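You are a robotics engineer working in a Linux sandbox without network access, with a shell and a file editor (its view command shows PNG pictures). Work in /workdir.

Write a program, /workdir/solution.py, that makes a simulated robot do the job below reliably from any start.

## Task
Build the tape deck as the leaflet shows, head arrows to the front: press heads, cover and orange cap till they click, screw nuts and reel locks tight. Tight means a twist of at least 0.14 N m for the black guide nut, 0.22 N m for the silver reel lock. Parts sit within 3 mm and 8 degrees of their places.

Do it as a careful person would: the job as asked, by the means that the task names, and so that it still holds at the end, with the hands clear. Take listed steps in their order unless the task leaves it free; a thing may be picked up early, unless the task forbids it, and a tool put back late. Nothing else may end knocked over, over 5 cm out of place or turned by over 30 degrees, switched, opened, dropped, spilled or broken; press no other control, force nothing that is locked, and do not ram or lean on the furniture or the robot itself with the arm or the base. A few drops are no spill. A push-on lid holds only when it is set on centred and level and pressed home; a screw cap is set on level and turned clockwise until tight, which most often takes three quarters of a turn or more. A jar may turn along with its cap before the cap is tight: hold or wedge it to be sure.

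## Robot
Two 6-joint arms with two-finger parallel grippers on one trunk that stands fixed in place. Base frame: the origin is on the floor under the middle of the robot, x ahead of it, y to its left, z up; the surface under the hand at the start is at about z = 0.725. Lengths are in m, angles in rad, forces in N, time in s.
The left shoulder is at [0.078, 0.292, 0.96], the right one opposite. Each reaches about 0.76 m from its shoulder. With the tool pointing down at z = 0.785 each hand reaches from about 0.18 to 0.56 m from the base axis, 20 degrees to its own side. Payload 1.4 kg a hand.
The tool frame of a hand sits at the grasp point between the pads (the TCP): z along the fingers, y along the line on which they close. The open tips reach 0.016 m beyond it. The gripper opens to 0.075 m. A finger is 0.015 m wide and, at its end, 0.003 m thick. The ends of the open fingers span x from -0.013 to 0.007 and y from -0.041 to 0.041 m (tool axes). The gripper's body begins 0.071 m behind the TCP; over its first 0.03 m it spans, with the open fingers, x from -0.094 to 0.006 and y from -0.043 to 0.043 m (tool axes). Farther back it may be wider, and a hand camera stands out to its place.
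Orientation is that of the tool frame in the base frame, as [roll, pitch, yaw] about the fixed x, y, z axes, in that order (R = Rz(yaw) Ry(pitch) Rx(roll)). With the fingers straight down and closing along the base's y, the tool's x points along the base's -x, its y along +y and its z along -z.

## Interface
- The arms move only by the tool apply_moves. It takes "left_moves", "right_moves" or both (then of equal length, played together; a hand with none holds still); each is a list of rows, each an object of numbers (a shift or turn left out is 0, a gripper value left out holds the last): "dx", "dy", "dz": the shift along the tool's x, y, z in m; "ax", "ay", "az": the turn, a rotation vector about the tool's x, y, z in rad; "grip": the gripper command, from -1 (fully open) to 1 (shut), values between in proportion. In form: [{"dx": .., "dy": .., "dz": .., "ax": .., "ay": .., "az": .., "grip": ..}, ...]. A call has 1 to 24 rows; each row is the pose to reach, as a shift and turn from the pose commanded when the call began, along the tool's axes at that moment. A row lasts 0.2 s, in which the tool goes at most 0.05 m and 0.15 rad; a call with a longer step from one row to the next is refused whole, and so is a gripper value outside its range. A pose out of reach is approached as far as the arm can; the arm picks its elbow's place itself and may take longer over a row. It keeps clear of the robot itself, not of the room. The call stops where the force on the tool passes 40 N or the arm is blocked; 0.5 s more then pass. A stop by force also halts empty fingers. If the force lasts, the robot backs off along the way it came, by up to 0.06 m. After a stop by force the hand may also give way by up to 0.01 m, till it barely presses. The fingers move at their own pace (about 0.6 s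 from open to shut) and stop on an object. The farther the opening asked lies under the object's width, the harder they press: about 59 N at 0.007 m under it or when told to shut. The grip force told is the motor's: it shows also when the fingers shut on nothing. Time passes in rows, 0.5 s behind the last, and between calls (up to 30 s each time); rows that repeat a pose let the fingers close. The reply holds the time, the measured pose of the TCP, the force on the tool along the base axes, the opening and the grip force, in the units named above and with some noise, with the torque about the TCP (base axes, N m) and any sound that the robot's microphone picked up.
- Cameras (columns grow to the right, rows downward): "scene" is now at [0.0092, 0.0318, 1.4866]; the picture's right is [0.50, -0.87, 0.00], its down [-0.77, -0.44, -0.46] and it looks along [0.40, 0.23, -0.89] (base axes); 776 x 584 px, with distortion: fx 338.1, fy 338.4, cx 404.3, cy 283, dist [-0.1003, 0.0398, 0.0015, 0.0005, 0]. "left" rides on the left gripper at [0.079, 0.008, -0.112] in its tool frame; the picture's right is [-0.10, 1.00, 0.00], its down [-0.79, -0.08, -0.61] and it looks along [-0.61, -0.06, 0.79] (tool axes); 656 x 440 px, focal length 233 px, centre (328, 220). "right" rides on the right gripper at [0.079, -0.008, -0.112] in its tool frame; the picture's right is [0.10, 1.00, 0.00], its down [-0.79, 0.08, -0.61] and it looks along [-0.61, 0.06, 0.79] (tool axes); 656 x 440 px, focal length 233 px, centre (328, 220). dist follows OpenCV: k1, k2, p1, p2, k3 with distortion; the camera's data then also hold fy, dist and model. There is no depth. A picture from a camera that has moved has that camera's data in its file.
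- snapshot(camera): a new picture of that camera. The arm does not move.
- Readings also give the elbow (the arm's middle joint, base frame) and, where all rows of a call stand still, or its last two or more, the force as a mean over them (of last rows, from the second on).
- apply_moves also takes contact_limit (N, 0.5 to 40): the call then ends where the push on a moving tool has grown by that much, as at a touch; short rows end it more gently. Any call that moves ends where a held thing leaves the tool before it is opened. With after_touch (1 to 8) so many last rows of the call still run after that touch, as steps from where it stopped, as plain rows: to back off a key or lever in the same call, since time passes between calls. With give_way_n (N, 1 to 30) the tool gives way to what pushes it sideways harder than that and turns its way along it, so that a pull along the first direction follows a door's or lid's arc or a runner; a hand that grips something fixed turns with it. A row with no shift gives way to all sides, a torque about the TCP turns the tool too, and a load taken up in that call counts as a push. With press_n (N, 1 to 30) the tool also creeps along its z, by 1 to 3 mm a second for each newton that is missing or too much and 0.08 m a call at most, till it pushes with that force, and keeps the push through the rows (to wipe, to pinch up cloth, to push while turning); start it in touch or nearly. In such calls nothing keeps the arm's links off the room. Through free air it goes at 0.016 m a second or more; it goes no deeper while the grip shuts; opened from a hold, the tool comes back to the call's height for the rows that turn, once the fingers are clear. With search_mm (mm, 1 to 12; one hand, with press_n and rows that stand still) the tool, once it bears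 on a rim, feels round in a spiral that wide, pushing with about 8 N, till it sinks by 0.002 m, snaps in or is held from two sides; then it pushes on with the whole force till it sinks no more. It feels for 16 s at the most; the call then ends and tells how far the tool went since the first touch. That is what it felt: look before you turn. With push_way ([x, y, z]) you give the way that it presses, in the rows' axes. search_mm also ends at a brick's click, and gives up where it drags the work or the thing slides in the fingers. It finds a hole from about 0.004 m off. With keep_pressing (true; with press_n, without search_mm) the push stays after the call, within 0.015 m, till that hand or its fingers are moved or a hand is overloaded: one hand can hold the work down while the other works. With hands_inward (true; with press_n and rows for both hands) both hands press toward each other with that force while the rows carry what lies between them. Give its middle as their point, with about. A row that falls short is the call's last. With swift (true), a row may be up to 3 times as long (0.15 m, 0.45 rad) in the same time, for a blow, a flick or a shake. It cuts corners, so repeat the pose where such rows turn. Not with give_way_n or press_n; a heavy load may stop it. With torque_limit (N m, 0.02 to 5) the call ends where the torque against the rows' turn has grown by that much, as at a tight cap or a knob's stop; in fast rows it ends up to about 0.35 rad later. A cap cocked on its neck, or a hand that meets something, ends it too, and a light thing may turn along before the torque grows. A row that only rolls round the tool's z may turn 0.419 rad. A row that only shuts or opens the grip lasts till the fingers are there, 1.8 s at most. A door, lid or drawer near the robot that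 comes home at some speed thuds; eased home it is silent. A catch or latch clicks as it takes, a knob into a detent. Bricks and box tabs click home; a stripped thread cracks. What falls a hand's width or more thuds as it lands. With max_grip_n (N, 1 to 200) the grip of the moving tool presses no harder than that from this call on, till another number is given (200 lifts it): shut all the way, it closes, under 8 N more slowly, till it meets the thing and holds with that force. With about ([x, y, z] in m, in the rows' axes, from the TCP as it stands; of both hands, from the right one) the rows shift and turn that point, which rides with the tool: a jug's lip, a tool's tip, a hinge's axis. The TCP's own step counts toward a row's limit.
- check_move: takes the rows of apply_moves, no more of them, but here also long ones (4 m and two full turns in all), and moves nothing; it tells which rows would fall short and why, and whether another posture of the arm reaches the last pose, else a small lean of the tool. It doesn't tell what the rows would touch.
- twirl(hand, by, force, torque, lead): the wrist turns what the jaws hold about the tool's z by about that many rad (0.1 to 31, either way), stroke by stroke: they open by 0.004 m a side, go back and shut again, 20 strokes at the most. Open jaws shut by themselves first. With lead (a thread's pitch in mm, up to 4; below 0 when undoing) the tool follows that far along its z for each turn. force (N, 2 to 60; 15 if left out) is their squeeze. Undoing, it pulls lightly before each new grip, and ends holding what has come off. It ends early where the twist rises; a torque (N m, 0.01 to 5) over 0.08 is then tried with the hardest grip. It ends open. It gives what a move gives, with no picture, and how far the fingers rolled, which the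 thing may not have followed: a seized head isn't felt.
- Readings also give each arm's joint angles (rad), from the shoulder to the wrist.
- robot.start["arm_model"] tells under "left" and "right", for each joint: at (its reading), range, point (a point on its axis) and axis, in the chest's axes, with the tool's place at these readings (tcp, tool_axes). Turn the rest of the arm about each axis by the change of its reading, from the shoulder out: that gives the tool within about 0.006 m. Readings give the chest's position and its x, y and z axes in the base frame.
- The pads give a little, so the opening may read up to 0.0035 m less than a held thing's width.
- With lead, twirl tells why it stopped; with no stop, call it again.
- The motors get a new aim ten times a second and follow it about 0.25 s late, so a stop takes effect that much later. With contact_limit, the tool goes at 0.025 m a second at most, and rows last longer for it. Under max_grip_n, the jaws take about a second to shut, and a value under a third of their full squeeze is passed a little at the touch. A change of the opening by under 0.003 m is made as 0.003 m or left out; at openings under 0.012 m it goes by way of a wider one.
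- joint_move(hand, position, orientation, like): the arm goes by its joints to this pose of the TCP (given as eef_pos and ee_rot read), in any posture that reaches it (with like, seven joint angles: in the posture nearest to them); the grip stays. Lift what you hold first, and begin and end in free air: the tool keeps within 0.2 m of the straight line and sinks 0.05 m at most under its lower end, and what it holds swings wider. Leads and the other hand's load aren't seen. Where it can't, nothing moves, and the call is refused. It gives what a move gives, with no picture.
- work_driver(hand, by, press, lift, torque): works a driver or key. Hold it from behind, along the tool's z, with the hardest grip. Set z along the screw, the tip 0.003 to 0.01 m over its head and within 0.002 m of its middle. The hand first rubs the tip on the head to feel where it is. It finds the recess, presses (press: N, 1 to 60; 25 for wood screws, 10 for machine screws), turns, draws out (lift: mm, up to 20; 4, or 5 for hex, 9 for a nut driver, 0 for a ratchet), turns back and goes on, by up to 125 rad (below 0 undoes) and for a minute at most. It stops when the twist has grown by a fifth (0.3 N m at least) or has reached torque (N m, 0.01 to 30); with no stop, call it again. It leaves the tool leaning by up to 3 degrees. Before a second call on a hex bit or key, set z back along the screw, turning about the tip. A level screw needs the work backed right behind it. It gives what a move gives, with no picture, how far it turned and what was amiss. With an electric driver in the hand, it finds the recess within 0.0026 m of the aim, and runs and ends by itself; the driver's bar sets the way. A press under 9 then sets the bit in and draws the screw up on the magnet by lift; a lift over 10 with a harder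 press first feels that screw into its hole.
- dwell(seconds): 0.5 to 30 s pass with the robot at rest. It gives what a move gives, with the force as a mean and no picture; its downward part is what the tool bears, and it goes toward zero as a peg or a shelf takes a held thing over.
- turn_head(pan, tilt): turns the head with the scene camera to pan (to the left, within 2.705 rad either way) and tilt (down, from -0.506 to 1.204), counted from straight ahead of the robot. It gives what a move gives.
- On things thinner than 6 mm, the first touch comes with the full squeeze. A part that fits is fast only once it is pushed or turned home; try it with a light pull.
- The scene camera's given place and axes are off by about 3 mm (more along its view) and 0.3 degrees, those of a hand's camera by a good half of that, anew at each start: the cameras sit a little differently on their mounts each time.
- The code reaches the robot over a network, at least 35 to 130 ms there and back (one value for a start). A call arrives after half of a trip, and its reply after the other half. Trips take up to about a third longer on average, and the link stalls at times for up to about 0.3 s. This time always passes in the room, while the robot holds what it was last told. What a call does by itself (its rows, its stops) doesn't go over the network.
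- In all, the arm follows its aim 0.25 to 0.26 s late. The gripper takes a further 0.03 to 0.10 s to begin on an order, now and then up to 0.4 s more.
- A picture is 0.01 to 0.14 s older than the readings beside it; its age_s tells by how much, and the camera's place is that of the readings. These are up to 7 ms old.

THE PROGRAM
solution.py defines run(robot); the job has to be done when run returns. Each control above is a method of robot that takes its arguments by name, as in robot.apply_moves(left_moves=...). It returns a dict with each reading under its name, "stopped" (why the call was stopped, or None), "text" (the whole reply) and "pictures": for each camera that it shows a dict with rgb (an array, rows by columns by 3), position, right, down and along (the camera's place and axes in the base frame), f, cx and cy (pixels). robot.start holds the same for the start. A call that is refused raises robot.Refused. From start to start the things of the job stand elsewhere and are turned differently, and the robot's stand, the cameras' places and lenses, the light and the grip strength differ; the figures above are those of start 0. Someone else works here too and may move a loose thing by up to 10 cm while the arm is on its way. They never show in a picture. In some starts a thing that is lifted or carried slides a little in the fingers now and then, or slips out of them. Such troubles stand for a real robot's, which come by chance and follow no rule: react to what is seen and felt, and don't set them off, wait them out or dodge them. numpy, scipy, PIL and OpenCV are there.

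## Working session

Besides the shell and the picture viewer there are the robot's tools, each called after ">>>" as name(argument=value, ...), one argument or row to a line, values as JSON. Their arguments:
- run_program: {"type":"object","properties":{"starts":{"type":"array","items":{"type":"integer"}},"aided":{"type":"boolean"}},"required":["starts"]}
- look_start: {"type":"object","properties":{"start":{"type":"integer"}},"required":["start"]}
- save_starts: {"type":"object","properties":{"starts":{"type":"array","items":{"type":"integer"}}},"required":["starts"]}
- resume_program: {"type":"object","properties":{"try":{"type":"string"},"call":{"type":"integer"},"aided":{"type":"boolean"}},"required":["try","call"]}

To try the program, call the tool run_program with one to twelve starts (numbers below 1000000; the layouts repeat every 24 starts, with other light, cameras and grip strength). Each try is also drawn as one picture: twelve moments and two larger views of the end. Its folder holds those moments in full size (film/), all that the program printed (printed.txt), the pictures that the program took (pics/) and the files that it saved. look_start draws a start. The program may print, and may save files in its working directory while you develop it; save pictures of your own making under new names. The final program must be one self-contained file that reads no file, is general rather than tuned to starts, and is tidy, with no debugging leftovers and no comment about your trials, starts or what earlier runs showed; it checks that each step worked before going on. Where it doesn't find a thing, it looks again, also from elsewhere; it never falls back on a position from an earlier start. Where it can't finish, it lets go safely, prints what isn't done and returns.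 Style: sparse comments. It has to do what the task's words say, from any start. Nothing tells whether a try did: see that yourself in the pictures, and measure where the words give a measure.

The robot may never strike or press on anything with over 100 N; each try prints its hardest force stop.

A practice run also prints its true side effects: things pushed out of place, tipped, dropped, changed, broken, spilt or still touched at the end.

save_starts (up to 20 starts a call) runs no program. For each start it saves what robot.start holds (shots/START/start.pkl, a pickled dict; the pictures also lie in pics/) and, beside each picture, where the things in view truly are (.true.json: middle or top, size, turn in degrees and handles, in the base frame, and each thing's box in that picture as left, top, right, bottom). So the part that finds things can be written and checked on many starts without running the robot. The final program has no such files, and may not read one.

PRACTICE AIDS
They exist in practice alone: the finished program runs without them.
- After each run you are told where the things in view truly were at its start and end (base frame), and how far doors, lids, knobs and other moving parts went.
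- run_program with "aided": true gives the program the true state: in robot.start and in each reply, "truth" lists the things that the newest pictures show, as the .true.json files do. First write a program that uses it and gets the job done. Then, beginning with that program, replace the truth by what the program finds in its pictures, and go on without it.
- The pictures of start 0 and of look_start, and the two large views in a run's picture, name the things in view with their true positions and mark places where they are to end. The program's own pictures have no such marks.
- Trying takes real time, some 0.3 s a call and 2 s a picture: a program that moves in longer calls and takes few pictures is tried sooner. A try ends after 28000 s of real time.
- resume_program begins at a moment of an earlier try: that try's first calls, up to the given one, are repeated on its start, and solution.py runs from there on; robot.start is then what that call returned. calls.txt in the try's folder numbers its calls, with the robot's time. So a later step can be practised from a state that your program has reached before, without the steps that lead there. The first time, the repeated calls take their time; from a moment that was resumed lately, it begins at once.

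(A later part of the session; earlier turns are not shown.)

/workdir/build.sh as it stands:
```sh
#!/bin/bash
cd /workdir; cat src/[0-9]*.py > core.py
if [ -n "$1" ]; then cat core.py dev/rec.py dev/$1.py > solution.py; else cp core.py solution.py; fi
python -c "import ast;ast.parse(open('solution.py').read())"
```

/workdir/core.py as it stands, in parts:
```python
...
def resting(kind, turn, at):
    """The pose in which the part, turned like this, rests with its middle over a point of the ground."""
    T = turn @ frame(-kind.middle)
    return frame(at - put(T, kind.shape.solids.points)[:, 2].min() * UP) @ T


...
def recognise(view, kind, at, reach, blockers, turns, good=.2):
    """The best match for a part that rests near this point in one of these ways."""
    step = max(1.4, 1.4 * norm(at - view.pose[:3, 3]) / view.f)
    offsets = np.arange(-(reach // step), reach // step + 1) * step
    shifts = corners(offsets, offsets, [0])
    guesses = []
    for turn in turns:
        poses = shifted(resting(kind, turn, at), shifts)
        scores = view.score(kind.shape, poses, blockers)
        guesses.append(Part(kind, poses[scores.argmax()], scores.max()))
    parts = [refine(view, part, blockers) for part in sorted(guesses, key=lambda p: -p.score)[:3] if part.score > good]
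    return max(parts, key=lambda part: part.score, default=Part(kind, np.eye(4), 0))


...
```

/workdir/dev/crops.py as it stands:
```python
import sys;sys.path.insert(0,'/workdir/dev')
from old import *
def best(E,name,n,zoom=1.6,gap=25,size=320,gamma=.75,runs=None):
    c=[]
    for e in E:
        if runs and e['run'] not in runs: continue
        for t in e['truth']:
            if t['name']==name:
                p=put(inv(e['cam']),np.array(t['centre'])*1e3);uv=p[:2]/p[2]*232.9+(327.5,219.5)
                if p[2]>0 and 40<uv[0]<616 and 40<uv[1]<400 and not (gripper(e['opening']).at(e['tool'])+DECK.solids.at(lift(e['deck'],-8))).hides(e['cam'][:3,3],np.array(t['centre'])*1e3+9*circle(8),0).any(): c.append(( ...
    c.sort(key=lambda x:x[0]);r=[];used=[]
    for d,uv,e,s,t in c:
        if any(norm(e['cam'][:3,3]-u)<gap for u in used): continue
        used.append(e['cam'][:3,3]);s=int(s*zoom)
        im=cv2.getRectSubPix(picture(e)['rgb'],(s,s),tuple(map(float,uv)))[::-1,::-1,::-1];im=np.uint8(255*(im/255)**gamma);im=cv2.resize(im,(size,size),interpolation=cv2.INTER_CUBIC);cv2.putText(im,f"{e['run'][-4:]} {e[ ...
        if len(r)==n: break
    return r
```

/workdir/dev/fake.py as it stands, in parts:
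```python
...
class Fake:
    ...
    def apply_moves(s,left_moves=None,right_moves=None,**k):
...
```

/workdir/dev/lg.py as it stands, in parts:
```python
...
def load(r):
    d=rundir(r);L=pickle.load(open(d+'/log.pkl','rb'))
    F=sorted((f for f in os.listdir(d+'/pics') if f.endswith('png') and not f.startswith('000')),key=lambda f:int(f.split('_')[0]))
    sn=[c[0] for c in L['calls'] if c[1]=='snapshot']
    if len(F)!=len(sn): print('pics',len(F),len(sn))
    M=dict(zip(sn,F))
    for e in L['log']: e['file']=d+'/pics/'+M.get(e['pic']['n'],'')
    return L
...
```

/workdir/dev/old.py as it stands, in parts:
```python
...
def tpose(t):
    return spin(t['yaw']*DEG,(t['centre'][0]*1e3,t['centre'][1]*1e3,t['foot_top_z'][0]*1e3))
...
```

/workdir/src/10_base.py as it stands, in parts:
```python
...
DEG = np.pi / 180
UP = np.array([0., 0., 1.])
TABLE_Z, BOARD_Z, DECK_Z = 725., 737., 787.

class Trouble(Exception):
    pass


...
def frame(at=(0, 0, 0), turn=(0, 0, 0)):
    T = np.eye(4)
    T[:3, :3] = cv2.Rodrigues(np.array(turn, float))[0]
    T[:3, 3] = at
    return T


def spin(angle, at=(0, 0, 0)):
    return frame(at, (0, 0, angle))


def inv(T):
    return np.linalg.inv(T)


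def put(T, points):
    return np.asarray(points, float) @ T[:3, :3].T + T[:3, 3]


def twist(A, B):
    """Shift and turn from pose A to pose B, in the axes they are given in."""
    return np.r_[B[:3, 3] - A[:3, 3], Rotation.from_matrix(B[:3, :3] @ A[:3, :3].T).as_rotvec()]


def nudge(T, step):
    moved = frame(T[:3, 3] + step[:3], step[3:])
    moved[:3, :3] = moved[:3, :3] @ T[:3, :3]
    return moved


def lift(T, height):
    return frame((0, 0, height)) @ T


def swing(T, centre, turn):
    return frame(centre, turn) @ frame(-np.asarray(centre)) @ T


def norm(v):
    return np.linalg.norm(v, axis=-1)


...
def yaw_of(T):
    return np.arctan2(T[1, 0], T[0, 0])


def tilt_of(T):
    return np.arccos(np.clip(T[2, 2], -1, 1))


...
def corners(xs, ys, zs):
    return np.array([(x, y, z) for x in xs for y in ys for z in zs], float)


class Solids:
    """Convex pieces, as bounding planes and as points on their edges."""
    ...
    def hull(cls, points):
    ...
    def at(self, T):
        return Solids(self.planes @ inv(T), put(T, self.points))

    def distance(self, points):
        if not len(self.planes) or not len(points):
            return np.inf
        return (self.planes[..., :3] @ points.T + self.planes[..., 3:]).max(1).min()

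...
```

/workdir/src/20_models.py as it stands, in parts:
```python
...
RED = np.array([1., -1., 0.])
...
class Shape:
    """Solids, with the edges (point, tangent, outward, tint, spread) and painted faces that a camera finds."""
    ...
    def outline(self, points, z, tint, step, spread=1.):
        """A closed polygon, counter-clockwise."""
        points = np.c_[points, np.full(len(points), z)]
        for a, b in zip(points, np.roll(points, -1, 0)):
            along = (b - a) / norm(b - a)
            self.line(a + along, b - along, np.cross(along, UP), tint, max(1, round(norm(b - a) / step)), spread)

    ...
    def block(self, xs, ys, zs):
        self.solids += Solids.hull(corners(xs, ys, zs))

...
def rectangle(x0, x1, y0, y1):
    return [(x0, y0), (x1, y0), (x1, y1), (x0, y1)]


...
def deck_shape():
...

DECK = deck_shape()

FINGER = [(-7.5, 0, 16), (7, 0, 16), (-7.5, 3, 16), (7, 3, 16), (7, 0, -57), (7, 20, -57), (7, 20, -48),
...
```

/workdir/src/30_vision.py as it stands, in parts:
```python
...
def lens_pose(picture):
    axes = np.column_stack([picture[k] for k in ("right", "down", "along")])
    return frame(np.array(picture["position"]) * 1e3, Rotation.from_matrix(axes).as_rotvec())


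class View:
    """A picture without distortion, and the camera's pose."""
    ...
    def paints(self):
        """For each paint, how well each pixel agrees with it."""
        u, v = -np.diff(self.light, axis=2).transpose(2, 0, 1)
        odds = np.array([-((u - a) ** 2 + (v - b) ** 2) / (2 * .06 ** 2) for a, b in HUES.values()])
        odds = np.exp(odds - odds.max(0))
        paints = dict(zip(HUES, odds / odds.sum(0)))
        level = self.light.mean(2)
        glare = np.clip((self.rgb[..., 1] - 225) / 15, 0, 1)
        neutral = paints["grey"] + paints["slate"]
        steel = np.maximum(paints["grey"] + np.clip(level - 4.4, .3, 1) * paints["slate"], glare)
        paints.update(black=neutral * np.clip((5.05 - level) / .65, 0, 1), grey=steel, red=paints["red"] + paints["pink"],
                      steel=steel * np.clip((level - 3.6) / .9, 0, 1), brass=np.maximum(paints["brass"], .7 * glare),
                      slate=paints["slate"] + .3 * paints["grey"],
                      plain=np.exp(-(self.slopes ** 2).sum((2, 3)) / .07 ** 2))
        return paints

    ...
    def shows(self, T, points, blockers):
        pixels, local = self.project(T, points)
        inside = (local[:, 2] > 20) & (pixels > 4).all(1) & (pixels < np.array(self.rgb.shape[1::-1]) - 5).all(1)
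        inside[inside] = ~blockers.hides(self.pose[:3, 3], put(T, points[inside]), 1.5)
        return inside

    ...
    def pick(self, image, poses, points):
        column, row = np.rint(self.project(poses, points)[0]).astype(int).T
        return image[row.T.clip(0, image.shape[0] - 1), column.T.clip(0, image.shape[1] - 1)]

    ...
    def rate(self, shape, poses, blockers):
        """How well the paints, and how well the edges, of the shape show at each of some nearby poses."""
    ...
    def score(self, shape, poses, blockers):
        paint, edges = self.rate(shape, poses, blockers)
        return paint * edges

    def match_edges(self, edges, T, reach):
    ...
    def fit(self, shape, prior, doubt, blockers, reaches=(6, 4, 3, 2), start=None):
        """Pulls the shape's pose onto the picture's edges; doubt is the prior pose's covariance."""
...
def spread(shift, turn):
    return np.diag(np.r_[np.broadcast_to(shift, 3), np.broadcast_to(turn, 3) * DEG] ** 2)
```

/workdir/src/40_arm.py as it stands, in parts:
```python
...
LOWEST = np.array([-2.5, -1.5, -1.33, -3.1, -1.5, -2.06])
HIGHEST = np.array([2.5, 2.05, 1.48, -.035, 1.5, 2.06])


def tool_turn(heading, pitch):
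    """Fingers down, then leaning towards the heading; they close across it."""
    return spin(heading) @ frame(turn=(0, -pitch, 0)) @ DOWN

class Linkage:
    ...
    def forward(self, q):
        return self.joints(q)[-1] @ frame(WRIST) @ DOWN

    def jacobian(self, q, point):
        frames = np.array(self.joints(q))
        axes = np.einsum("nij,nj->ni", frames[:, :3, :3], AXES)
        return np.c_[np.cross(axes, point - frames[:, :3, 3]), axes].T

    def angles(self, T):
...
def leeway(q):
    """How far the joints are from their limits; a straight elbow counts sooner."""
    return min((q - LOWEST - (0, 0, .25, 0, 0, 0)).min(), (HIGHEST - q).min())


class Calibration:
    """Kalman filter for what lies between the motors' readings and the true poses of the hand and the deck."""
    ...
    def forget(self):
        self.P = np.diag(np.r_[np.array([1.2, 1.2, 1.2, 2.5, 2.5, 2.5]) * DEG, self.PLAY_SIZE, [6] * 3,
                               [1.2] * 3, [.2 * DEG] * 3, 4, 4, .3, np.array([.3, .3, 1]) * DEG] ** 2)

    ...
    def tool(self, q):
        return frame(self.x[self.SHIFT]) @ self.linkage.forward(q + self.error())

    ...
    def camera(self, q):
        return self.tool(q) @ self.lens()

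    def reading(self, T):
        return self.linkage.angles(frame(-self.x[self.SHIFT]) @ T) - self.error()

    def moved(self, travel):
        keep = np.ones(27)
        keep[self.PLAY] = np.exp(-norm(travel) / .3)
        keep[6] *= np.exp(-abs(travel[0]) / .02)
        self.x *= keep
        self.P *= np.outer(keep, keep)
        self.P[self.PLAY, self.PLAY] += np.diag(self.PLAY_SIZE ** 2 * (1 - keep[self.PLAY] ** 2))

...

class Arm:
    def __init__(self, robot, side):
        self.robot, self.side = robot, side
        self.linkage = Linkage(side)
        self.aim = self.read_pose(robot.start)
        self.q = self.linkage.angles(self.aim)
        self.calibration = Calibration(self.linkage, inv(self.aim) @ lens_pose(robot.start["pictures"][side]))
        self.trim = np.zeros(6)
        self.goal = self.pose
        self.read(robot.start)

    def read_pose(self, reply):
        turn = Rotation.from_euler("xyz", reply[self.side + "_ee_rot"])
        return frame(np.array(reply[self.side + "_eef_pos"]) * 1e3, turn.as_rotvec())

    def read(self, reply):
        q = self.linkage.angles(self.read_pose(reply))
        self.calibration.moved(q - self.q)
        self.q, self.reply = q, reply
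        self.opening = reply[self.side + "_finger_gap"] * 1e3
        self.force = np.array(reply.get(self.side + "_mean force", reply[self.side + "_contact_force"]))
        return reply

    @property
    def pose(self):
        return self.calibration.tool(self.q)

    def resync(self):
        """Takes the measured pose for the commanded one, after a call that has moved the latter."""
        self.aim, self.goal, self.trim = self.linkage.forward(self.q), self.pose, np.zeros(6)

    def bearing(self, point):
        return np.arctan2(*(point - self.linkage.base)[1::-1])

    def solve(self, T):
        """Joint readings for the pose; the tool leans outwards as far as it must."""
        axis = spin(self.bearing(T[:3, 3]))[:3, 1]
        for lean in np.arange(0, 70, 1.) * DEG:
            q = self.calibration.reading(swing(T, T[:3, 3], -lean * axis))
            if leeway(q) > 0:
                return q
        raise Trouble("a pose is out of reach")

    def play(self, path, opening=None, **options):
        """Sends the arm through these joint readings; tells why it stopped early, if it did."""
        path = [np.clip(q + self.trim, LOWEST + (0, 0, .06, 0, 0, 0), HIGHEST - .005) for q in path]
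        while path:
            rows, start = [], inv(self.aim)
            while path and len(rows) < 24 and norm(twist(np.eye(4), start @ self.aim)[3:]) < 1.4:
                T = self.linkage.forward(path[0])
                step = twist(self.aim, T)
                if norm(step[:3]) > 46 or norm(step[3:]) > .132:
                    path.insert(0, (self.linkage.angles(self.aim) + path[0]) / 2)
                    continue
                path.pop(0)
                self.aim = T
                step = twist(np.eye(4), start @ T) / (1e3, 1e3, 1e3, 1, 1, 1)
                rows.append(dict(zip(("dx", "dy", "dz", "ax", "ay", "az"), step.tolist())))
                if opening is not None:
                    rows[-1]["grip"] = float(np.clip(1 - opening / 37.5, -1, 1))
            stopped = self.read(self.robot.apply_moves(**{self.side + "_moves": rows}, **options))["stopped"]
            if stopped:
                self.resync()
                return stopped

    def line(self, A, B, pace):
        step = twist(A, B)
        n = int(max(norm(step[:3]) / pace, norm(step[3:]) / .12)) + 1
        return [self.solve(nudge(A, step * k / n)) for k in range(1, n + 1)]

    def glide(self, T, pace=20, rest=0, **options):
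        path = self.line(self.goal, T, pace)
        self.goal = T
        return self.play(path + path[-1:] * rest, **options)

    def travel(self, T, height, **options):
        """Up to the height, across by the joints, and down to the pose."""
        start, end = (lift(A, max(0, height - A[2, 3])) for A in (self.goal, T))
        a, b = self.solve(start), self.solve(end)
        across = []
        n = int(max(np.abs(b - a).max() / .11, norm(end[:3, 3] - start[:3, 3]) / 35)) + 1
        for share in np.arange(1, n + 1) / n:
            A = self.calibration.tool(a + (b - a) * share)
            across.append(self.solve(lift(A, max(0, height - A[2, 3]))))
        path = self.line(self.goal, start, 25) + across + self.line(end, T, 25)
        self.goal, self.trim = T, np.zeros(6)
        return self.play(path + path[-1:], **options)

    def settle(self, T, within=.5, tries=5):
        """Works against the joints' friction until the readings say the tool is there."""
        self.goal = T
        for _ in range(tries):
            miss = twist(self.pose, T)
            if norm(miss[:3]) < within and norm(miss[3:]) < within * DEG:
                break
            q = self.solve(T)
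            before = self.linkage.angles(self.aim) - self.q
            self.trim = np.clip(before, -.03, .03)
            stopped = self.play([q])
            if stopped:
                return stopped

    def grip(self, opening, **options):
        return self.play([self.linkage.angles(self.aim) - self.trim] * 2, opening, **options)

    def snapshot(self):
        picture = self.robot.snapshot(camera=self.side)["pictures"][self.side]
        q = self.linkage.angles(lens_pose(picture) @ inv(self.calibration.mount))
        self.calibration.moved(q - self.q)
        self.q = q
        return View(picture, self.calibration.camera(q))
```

```bash
cd /workdir && python - <<'E'
s=open('src/40_arm.py').read()
s=s.replace('''HIGHEST = np.array([2.5, 2.05, 1.48, -.035, 1.5, 2.06])
''','''HIGHEST = np.array([2.5, 2.05, 1.48, -.035, 1.5, 2.06])
STIFFNESS = np.array([80, 80, 80, 10, 10, 10]) * 1e3
FRICTION = np.array([.2, .45, .6, .45, .3, .2]) * DEG  # how far a joint lags before it slides
FLEX = np.array([.1, .17, .08, .09, .09, .09])  # give beyond the motor, for each unit of lag under load
SHAKE = np.array([.2, .24, -.4, .4, .4, .4]) * DEG
''')
s=s.replace('''[6] * 3,
                               [1.2] * 3, [.2 * DEG] * 3, 4, 4, .3, np.array([.3, .3, 1]) * DEG] ** 2)''','''[7] * 3,
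                               [1.2] * 3, [.2 * DEG] * 3, [.5] * 3, np.array([.5, .5, .2]) * DEG] ** 2)''')
a=s.index("class Arm:")
s=s[:a]+'''class Arm:
    """Moves are queued as joint readings, and sent by go()."""

    def __init__(self, robot, side):
        self.robot, self.side = robot, side
        self.linkage = Linkage(side)
        self.aim = self.read_pose(robot.start)
        self.q = self.last = self.linkage.angles(self.aim)
        self.calibration = Calibration(self.linkage, inv(self.aim) @ lens_pose(robot.start["pictures"][side]))
        self.rows, self.heard, self.gain = [], "", 1.
        self.read(robot.start)
        self.goal, self.jaws = self.pose, self.opening

    def read_pose(self, reply):
        turn = Rotation.from_euler("xyz", reply[self.side + "_ee_rot"])
        return frame(np.array(reply[self.side + "_eef_pos"]) * 1e3, turn.as_rotvec())

    def sense(self, T):
        q = self.linkage.angles(T)
        lag = self.linkage.angles(self.aim) - q
        q = q - FLEX * (lag - lag.clip(-FRICTION, FRICTION))
        self.calibration.moved(q - self.q)
        self.q = q

    def read(self, reply):
        if reply.get("stopped"):
            self.aim = self.read_pose(reply)
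        self.sense(self.read_pose(reply))
        self.opening = reply[self.side + "_finger_gap"] * 1e3
        self.force = np.array(reply[self.side + "_contact_force"])
        self.torque = np.array(reply[self.side + "_ft_torque"])
        self.heard += str(reply.get("heard") or "")

    @property
    def pose(self):
        return self.calibration.tool(self.q)

    def bearing(self, point):
        return np.arctan2(*(point - self.linkage.base)[1::-1])

    def solve(self, T):
        """Joint readings for the pose; the tool leans outwards as far as it must."""
        axis = spin(self.bearing(T[:3, 3]))[:3, 1]
        for lean in np.arange(0, 70, 1.) * DEG:
            q = self.calibration.reading(swing(T, T[:3, 3], -lean * axis))
            if leeway(q) > 0:
                return q
        raise Setback("a pose is out of reach")

    def queue(self, q):
        self.last = np.clip(q, LOWEST + (0, 0, .06, 0, 0, 0), HIGHEST - .005)
        self.rows.append((self.last, self.jaws))

    def wait(self, rows=1):
        for _ in range(rows):
            self.queue(self.last)

    def fingers(self, opening):
        self.jaws = opening
        self.wait()

    def shake(self):
        """A dying wiggle, which leaves the joints in the middle of their friction."""
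        q = self.last
        for share in (1, -1, .7, -.5, .3, 0):
            self.queue(q + share * SHAKE)

    def ease(self):
        """Takes the load off: aims at where the tool is."""
        start, self.goal = self.last, self.pose
        n = int(np.abs(self.q - start).max() / .04) + 1
        for k in range(1, n + 1):
            self.queue(start + (self.q - start) * k / n)

    def line(self, T, pace=30):
        step = twist(self.goal, T)
        n = int(max(norm(step[:3]) / pace, norm(step[3:]) / .13)) + 1
        for k in range(1, n + 1):
            self.queue(self.solve(nudge(self.goal, step * k / n)))
        self.goal = T

    def arc(self, centre, turn, pace):
        n = int(norm(turn) / pace) + 1
        for k in range(1, n + 1):
            self.queue(self.solve(swing(self.goal, centre, turn * k / n)))
        self.goal = swing(self.goal, centre, turn)

    def rise(self, height):
        if self.goal[2, 3] < height - 1:
            self.line(lift(self.goal, height - self.goal[2, 3]))

    def travel(self, T, height):
        """Up to the height, across by the joints, and down to the pose."""
        self.rise(height)
        end = lift(T, max(0, height - T[2, 3]))
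        a, b = self.last, self.solve(end)
        n = int(max(np.abs(b - a).max() / .125, norm(twist(self.goal, end)[3:]) / .125,
                    norm(end[:3, 3] - self.goal[:3, 3]) / 40)) + 1
        for k in range(1, n + 1):
            A = self.calibration.tool(a + (b - a) * k / n)
            self.queue(self.solve(lift(A, max(0, height - A[2, 3]))))
        self.goal = end
        self.line(T)

    def push(self, point, force):
        """Bears on what the tool touches with this force alone, and lets up again."""
        give = (1 + FLEX) * (force @ self.linkage.jacobian(self.q, point)[:3]) / STIFFNESS
        for share in (.2, .4, .6, .8, 1, 1, .7, .4, .1):
            self.queue(self.q + share * give)

    def go(self, **options):
        """Sends the queued rows; tells why the arm stopped early, if it did."""
        pending, self.rows = self.rows, []
        limit = np.array([50, .15]) * (3 if options.get("swift") else 1)
        while pending:
            rows, origin, before = [], inv(self.aim), np.zeros(6)
            while pending and len(rows) < 24:
                q, jaws = pending[0]
                T = self.linkage.forward(q)
                if (norm(twist(self.aim, T).reshape(2, 3)) > .95 * limit).any():
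                    pending.insert(0, ((self.linkage.angles(self.aim) + q) / 2, jaws))
                    continue
                row = twist(np.eye(4), origin @ T)
                if (norm((row - before).reshape(2, 3)) > .99 * limit).any():
                    break
                pending.pop(0)
                self.aim, before = T, row
                rows.append(dict(zip(("dx", "dy", "dz", "ax", "ay", "az"), (row / ([1e3] * 3 + [1] * 3)).tolist()),
                                 grip=float(np.clip(1 - jaws / 37.5, -1, 1))))
            reply = self.robot.apply_moves(**{self.side + "_moves": rows}, **options)
            self.read(reply)
            if reply["stopped"]:
                self.last, self.goal = self.q, self.pose
                return reply["stopped"]

    def park(self):
        self.rise(940)
        self.queue(np.array([1.3 if self.side == "left" else -1.3, -.2, 0, -.5, 0, 0]))
        self.goal = self.calibration.tool(self.last)

    def snapshot(self):
        picture = self.robot.snapshot(camera=self.side)["pictures"][self.side]
        self.sense(lens_pose(picture) @ inv(self.calibration.mount))
        return View(picture, self.calibration.camera(self.q), self.gain)
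'''
open('src/40_arm.py','w').write(s)
s=open('src/10_base.py').read()
s=s.replace('''class Trouble(Exception):
    pass
''','''class Setback(Exception):
    """Something went wrong that another attempt may get past."""
''')
open('src/10_base.py','w').write(s)
s=open('src/30_vision.py').read()
s=s.replace("        return paint * edges\n","        return paint ** .7 * edges ** 1.3\n")
s=s.replace('''grey=steel, red=''','''grey=steel * (1 - .3 * glare), red=''')
open('src/30_vision.py','w').write(s)
s=open('src/20_models.py').read()
s=s.replace('''DECK = deck_shape()
''','''def board_shape():
    s = Shape()
    s.block((-150, 150), (-350, 350), (-40, 0))
    s.outline(rectangle(-148.5, 148.5, -348.5, 348.5), 0, -RED, 8)
    return s


DECK, BOARD = deck_shape(), board_shape()
TABLE = Solids.hull(corners((100, 1200), (-1200, 1200), (TABLE_Z - 100, TABLE_Z)))
STAND = Solids.hull([(x + 172 + z / 5, y, z) for x in (0, 100) for y in (-260, 260) for z in (-12, 300)])
''')
open('src/20_models.py','w').write(s)
E
cat > src/35_search.py <<'E'


# ---------------------------------------------------------------- finding things

class Part:
    def __init__(self, kind, pose, score=1.):
        self.kind, self.pose, self.score = kind, pose, score
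        if kind.reversible and tilt_of(pose) > np.pi / 2:
            self.pose = pose @ frame(2 * kind.middle, (np.pi, 0, 0))

    @property
    def centre(self):
        return put(self.pose, self.kind.middle)

    @cached_property
    def solids(self):
        return self.kind.shape.solids.at(self.pose)

    @property
    def upright(self):
        return tilt_of(self.pose) < 10 * DEG

    def overlaps(self, other):
        return (norm(self.centre - other.centre) < self.kind.radius + other.kind.radius
                and min(self.solids.distance(other.centre[None]) - other.kind.size.min() / 5,
                        other.solids.distance(self.centre[None]) - self.kind.size.min() / 5) < 0)


def resting(kind, turn, at):
    """The pose in which the part, turned like this, rests with its middle over a point of the ground."""
    T = turn @ frame(-kind.middle)
    return frame(at - put(T, kind.shape.solids.points)[:, 2].min() * UP) @ T


def shifted(T, shifts):
    poses = np.tile(T, (len(shifts), 1, 1))
    poses[:, :3, 3] += shifts
    return poses


def square(reach, step):
    offsets = np.arange(-(reach // step), reach // step + 1) * step
    return corners(offsets, offsets, [0])


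def recognise(view, kind, at, reach, blockers, turns):
    """The best match for a part that rests near this point in one of these ways."""
    shifts = square(reach, max(1.4, reach / 8, 1.4 * norm(at - view.pose[:3, 3]) / view.f))
    guesses = []
    for turn in turns:
        poses = shifted(resting(kind, turn, at), shifts)
        scores = view.score(kind.shape, poses, blockers)
        guesses.append(Part(kind, poses[scores.argmax()], scores.max()))
    guesses.sort(key=lambda part: -part.score)
    parts = [refine(view, part, blockers) for part in guesses[:4] if part.score > max(.12, .6 * guesses[0].score)]
    return max(parts, key=lambda part: part.score, default=Part(kind, frame(at), 0))


def refine(view, part, blockers):
    leaning = 15 * DEG < tilt_of(part.pose) % (np.pi / 2) < 75 * DEG
    turn = (12, 12, 12) if leaning else (.4, .4, .01 if part.kind.turns is None and part.upright else 12)
    doubt = spread((5, 5, 4 if leaning else 2), turn)
    reaches = (7, 5, 3, 2) if part.kind.radius > 30 else (4, 3, 2, 2)
    pose = view.fit(part.kind.shape, part.pose, doubt, blockers, reaches).pose
    return Part(part.kind, pose, view.score(part.kind.shape, pose[None], blockers)[0])


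def likely_spots(view, kind, ground, blockers):
    """The points of a grid on the ground (3 mm apart) over which the part's paints stand out, best first."""
    tops = ground + 1.7 * kind.middle
    chance = view.pick(sum(view.paints[paint] for paint in kind.shape.faces if paint != "plain"), np.eye(4), tops)
    size = min(kind.radius, 30) / 3
    chance = cv2.GaussianBlur(chance, (0, 0), .6 * size) - cv2.GaussianBlur(chance, (0, 0), 1.6 * size)
    peaks = (chance == cv2.dilate(chance, np.ones((int(size) * 2 + 1,) * 2))) & (chance > .08)
    spots = ground[peaks][np.argsort(-chance[peaks])]
    return spots[view.shows(np.eye(4), spots + 2 * kind.middle, blockers) & (norm(spots - view.pose[:3, 3]) < 380)]


def plan_view(height, step):
    return np.stack(np.meshgrid(np.arange(190, 800, step), np.arange(-800, 800, step), height), -1)[:, :, 0].astype(float)


def find_deck(view):
    """The deck in the scene camera's picture."""
    grid = plan_view(DECK_Z, 5)
    slate = view.pick(view.paints["slate"] + view.paints["grey"], np.eye(4), grid)
    near_board = cv2.blur(view.pick(view.paints["board"], np.eye(4), grid), (40, 120))
    chance = cv2.blur(slate.clip(0, 1), (46, 46)) * np.sqrt(near_board.clip(0))
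    centre, guesses = grid.reshape(-1, 3)[chance.argmax()], []
    for yaw in np.arange(0, 360, 5) * DEG:
        poses = shifted(spin(yaw, centre), square(90, 7.5))
        paint, edges = view.rate(DECK, poses, Solids())
        guesses.append(((paint * (edges + .3)).max(), poses[(paint * (edges + .3)).argmax()]))
    fits = [view.fit(DECK, T, spread((15, 15, 2), (.4, .4, 5)), Solids(), (6, 4, 3, 2, 2, 2))
            for _, T in sorted(guesses, key=lambda guess: -guess[0])[:10]]
    best = max(fits, key=lambda fit: fit.hits)
    if best.share < .45:
        raise Setback("the deck is not to be seen")
    return best.pose


def find_board(view, deck):
    grid = plan_view(BOARD_Z, 4)
    green = cv2.morphologyEx(np.uint8(view.pick(view.paints["board"], np.eye(4), grid) > .6), cv2.MORPH_OPEN, np.ones((5, 5)))
    points = grid[(green > 0) & (norm(grid - deck[:3, 3]) < 520)]
    if len(points) < 500:
        raise Setback("the board is not to be seen")
    centre = np.percentile(points, (.5, 99.5), axis=0).mean(0)
    return view.fit(BOARD, frame(centre), spread((15, 15, 1), (.2, .2, 3)), DECK.solids.at(deck), (8, 5, 3, 2)).pose
E
cat > /tmp/a.py <<'E'
import sys;sys.path.insert(0,'/workdir/dev')
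from crops import *
import json,time
P=[(r,picture(load(r)['log'][0]),load(r)['log'][0]['truth']) for r in ['009','010_start10','010_start12','010_start13','010_start9','010_start0','010_start1']]
P+=[(n,pickle.load(open(f'shots/{n}/start.pkl','rb'))['pictures']['scene'],json.load(open(f'shots/{n}/pics/000_scene.true.json'))['things']) for n in range(24)]
for n,p,th in P:
    t0=time.time();v=View(p);T=tpose([t for t in th if 'deck' in t['name']][0]);T[2,3]=787
    try: D=find_deck(v);B=find_board(v,D);f=v.fit(DECK,D,spread(1,.2),Solids(),(2,2));print(n,twist(T,D)/[1,1,1,DEG,DEG,DEG],round(f.share,2),(B[:3,3]-D[:3,3]),round((yaw_of(B)-yaw_of(D)+yaw_of(T))/DEG,2),round(time.time()-t0,1))
    except Setback as e: print(n,e)
E
./build.sh; python /tmp/a.py
```

```text
009 [ 2.86 -2.32  0.91 -0.08 -0.17 -0.16] 0.92 [ 11.19  98.75 -50.86] 0.07 5.8
010_start10 [-1.65 -1.19 -0.8  -0.02 -0.05 -0.33] 0.87 [ 10.55  63.63 -49.44] 0.05 5.7
010_start12 [-1.06  1.99  1.69  0.04 -0.11  0.31] 0.9 [ 10.71   0.1  -50.7 ] 0.03 5.1
010_start13 [-4.92 -2.21 -2.64 -0.36  0.    0.09] 0.92 [  8.81  98.92 -47.67] 0.24 5.5
010_start9 [ 6.8  -0.31 -1.08 -0.22 -0.17  0.26] 0.86 [  9.77  64.58 -49.01] 0.17 5.0
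010_start0 [-1.06 -3.08  1.68 -0.07  0.03 -0.35] 0.87 [ 11.32  97.73 -51.59] 0.19 5.0
010_start1 [ 1.1   1.41 -0.49 -0.05 -0.16  0.02] 0.89 [ 10.1   75.85 -49.57] 0.03 5.3
0 [-0.42 -3.26  0.94 -0.03  0.   -0.43] 0.61 [ 10.02   0.22 -50.26] 0.3 5.3
1 the deck is not to be seen
2 [ 0.91 -3.99 -2.19 -0.2   0.1  -0.3 ] 0.84 [ 10.19  63.66 -48.15] 0.18 5.6
3 [ 0.16  0.75 -0.98 -0.13 -0.11  0.15] 0.89 [ 10.76  -0.24 -49.99] -0.01 5.7
4 the deck is not to be seen
5 [ 2.88 -5.9  -1.09 -0.24 -0.06  0.08] 0.67 [ 11.31   0.89 -50.71] -0.06 5.5
6 [-4.71  0.69 -5.38 -0.09  0.4  -0.1 ] 0.72 [  8.84  64.8  -44.74] 0.08 5.7
7 [ 2.9  -2.26  0.82 -0.07 -0.17 -0.16] 0.9 [ 11.02   0.58 -50.8 ] 0.06 5.7
8 [ 1.11 -1.42  2.4  -0.15 -0.16 -0.1 ] 0.91 [ 11.39  24.45 -52.17] 0.18 5.5
9 [ 6.61 -0.46 -0.92 -0.23 -0.13  0.27] 0.85 [  9.91  64.48 -49.28] 0.15 5.6
10 the deck is not to be seen
11 [-9.09 -5.02 -4.1  -0.02  0.1  -0.34] 0.87 [ 29.74 -33.65 -46.42] 0.32 5.9
12 [-0.82  1.96  1.37  0.05 -0.14  0.24] 0.67 [ 10.69   0.43 -50.61] 0.08 6.0
13 [-4.95 -2.27 -2.59 -0.36 -0.02  0.08] 0.91 [  8.97  78.84 -47.65] 0.26 5.9
14 [ 4.48 -3.58 -0.74 -0.2  -0.23 -0.09] 0.9 [ 10.61  -0.09 -50.13] 0.07 6.1
15 [ 5.43 -5.03  0.77 -0.17 -0.29  0.05] 0.88 [ 10.57  67.59 -50.56] 0.12 5.8
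16 [-2.11 -5.99  0.13 -0.16  0.06 -0.44] 0.86 [ 11.35   0.33 -51.04] 0.1 5.5
17 [-1.31 -5.66 -0.94 -0.06 -0.02 -0.23] 0.9 [ 10.28  62.8  -49.31] 0.04 5.9
18 [ 1.35  0.49 -2.61 -0.19  0.06 -0.08] 0.87 [  9.91  24.28 -47.79] 0.07 6.0
19 [ 6.38 -0.95 -0.38 -0.11 -0.3   0.  ] 0.83 [ 10.37  67.64 -49.47] 0.03 6.0
20 [-8.25 -3.15 -2.08 -0.21  0.23 -0.2 ] 0.89 [ 10.83   0.84 -50.28] -0.04 6.0
21 [-2.39  3.77 -1.76 -0.05  0.13  0.07] 0.9 [  9.84  64.27 -48.56] 0.07 6.1
22 [0.7  1.47 0.65 0.02 0.07 0.11] 0.91 [ 12.92 -15.71 -50.93] -0.07 5.9
23 [ 5.49 -0.95 -0.48  0.08  0.11  0.51] 0.81 [ 13.14  93.04 -49.67] -0.55 5.9
```

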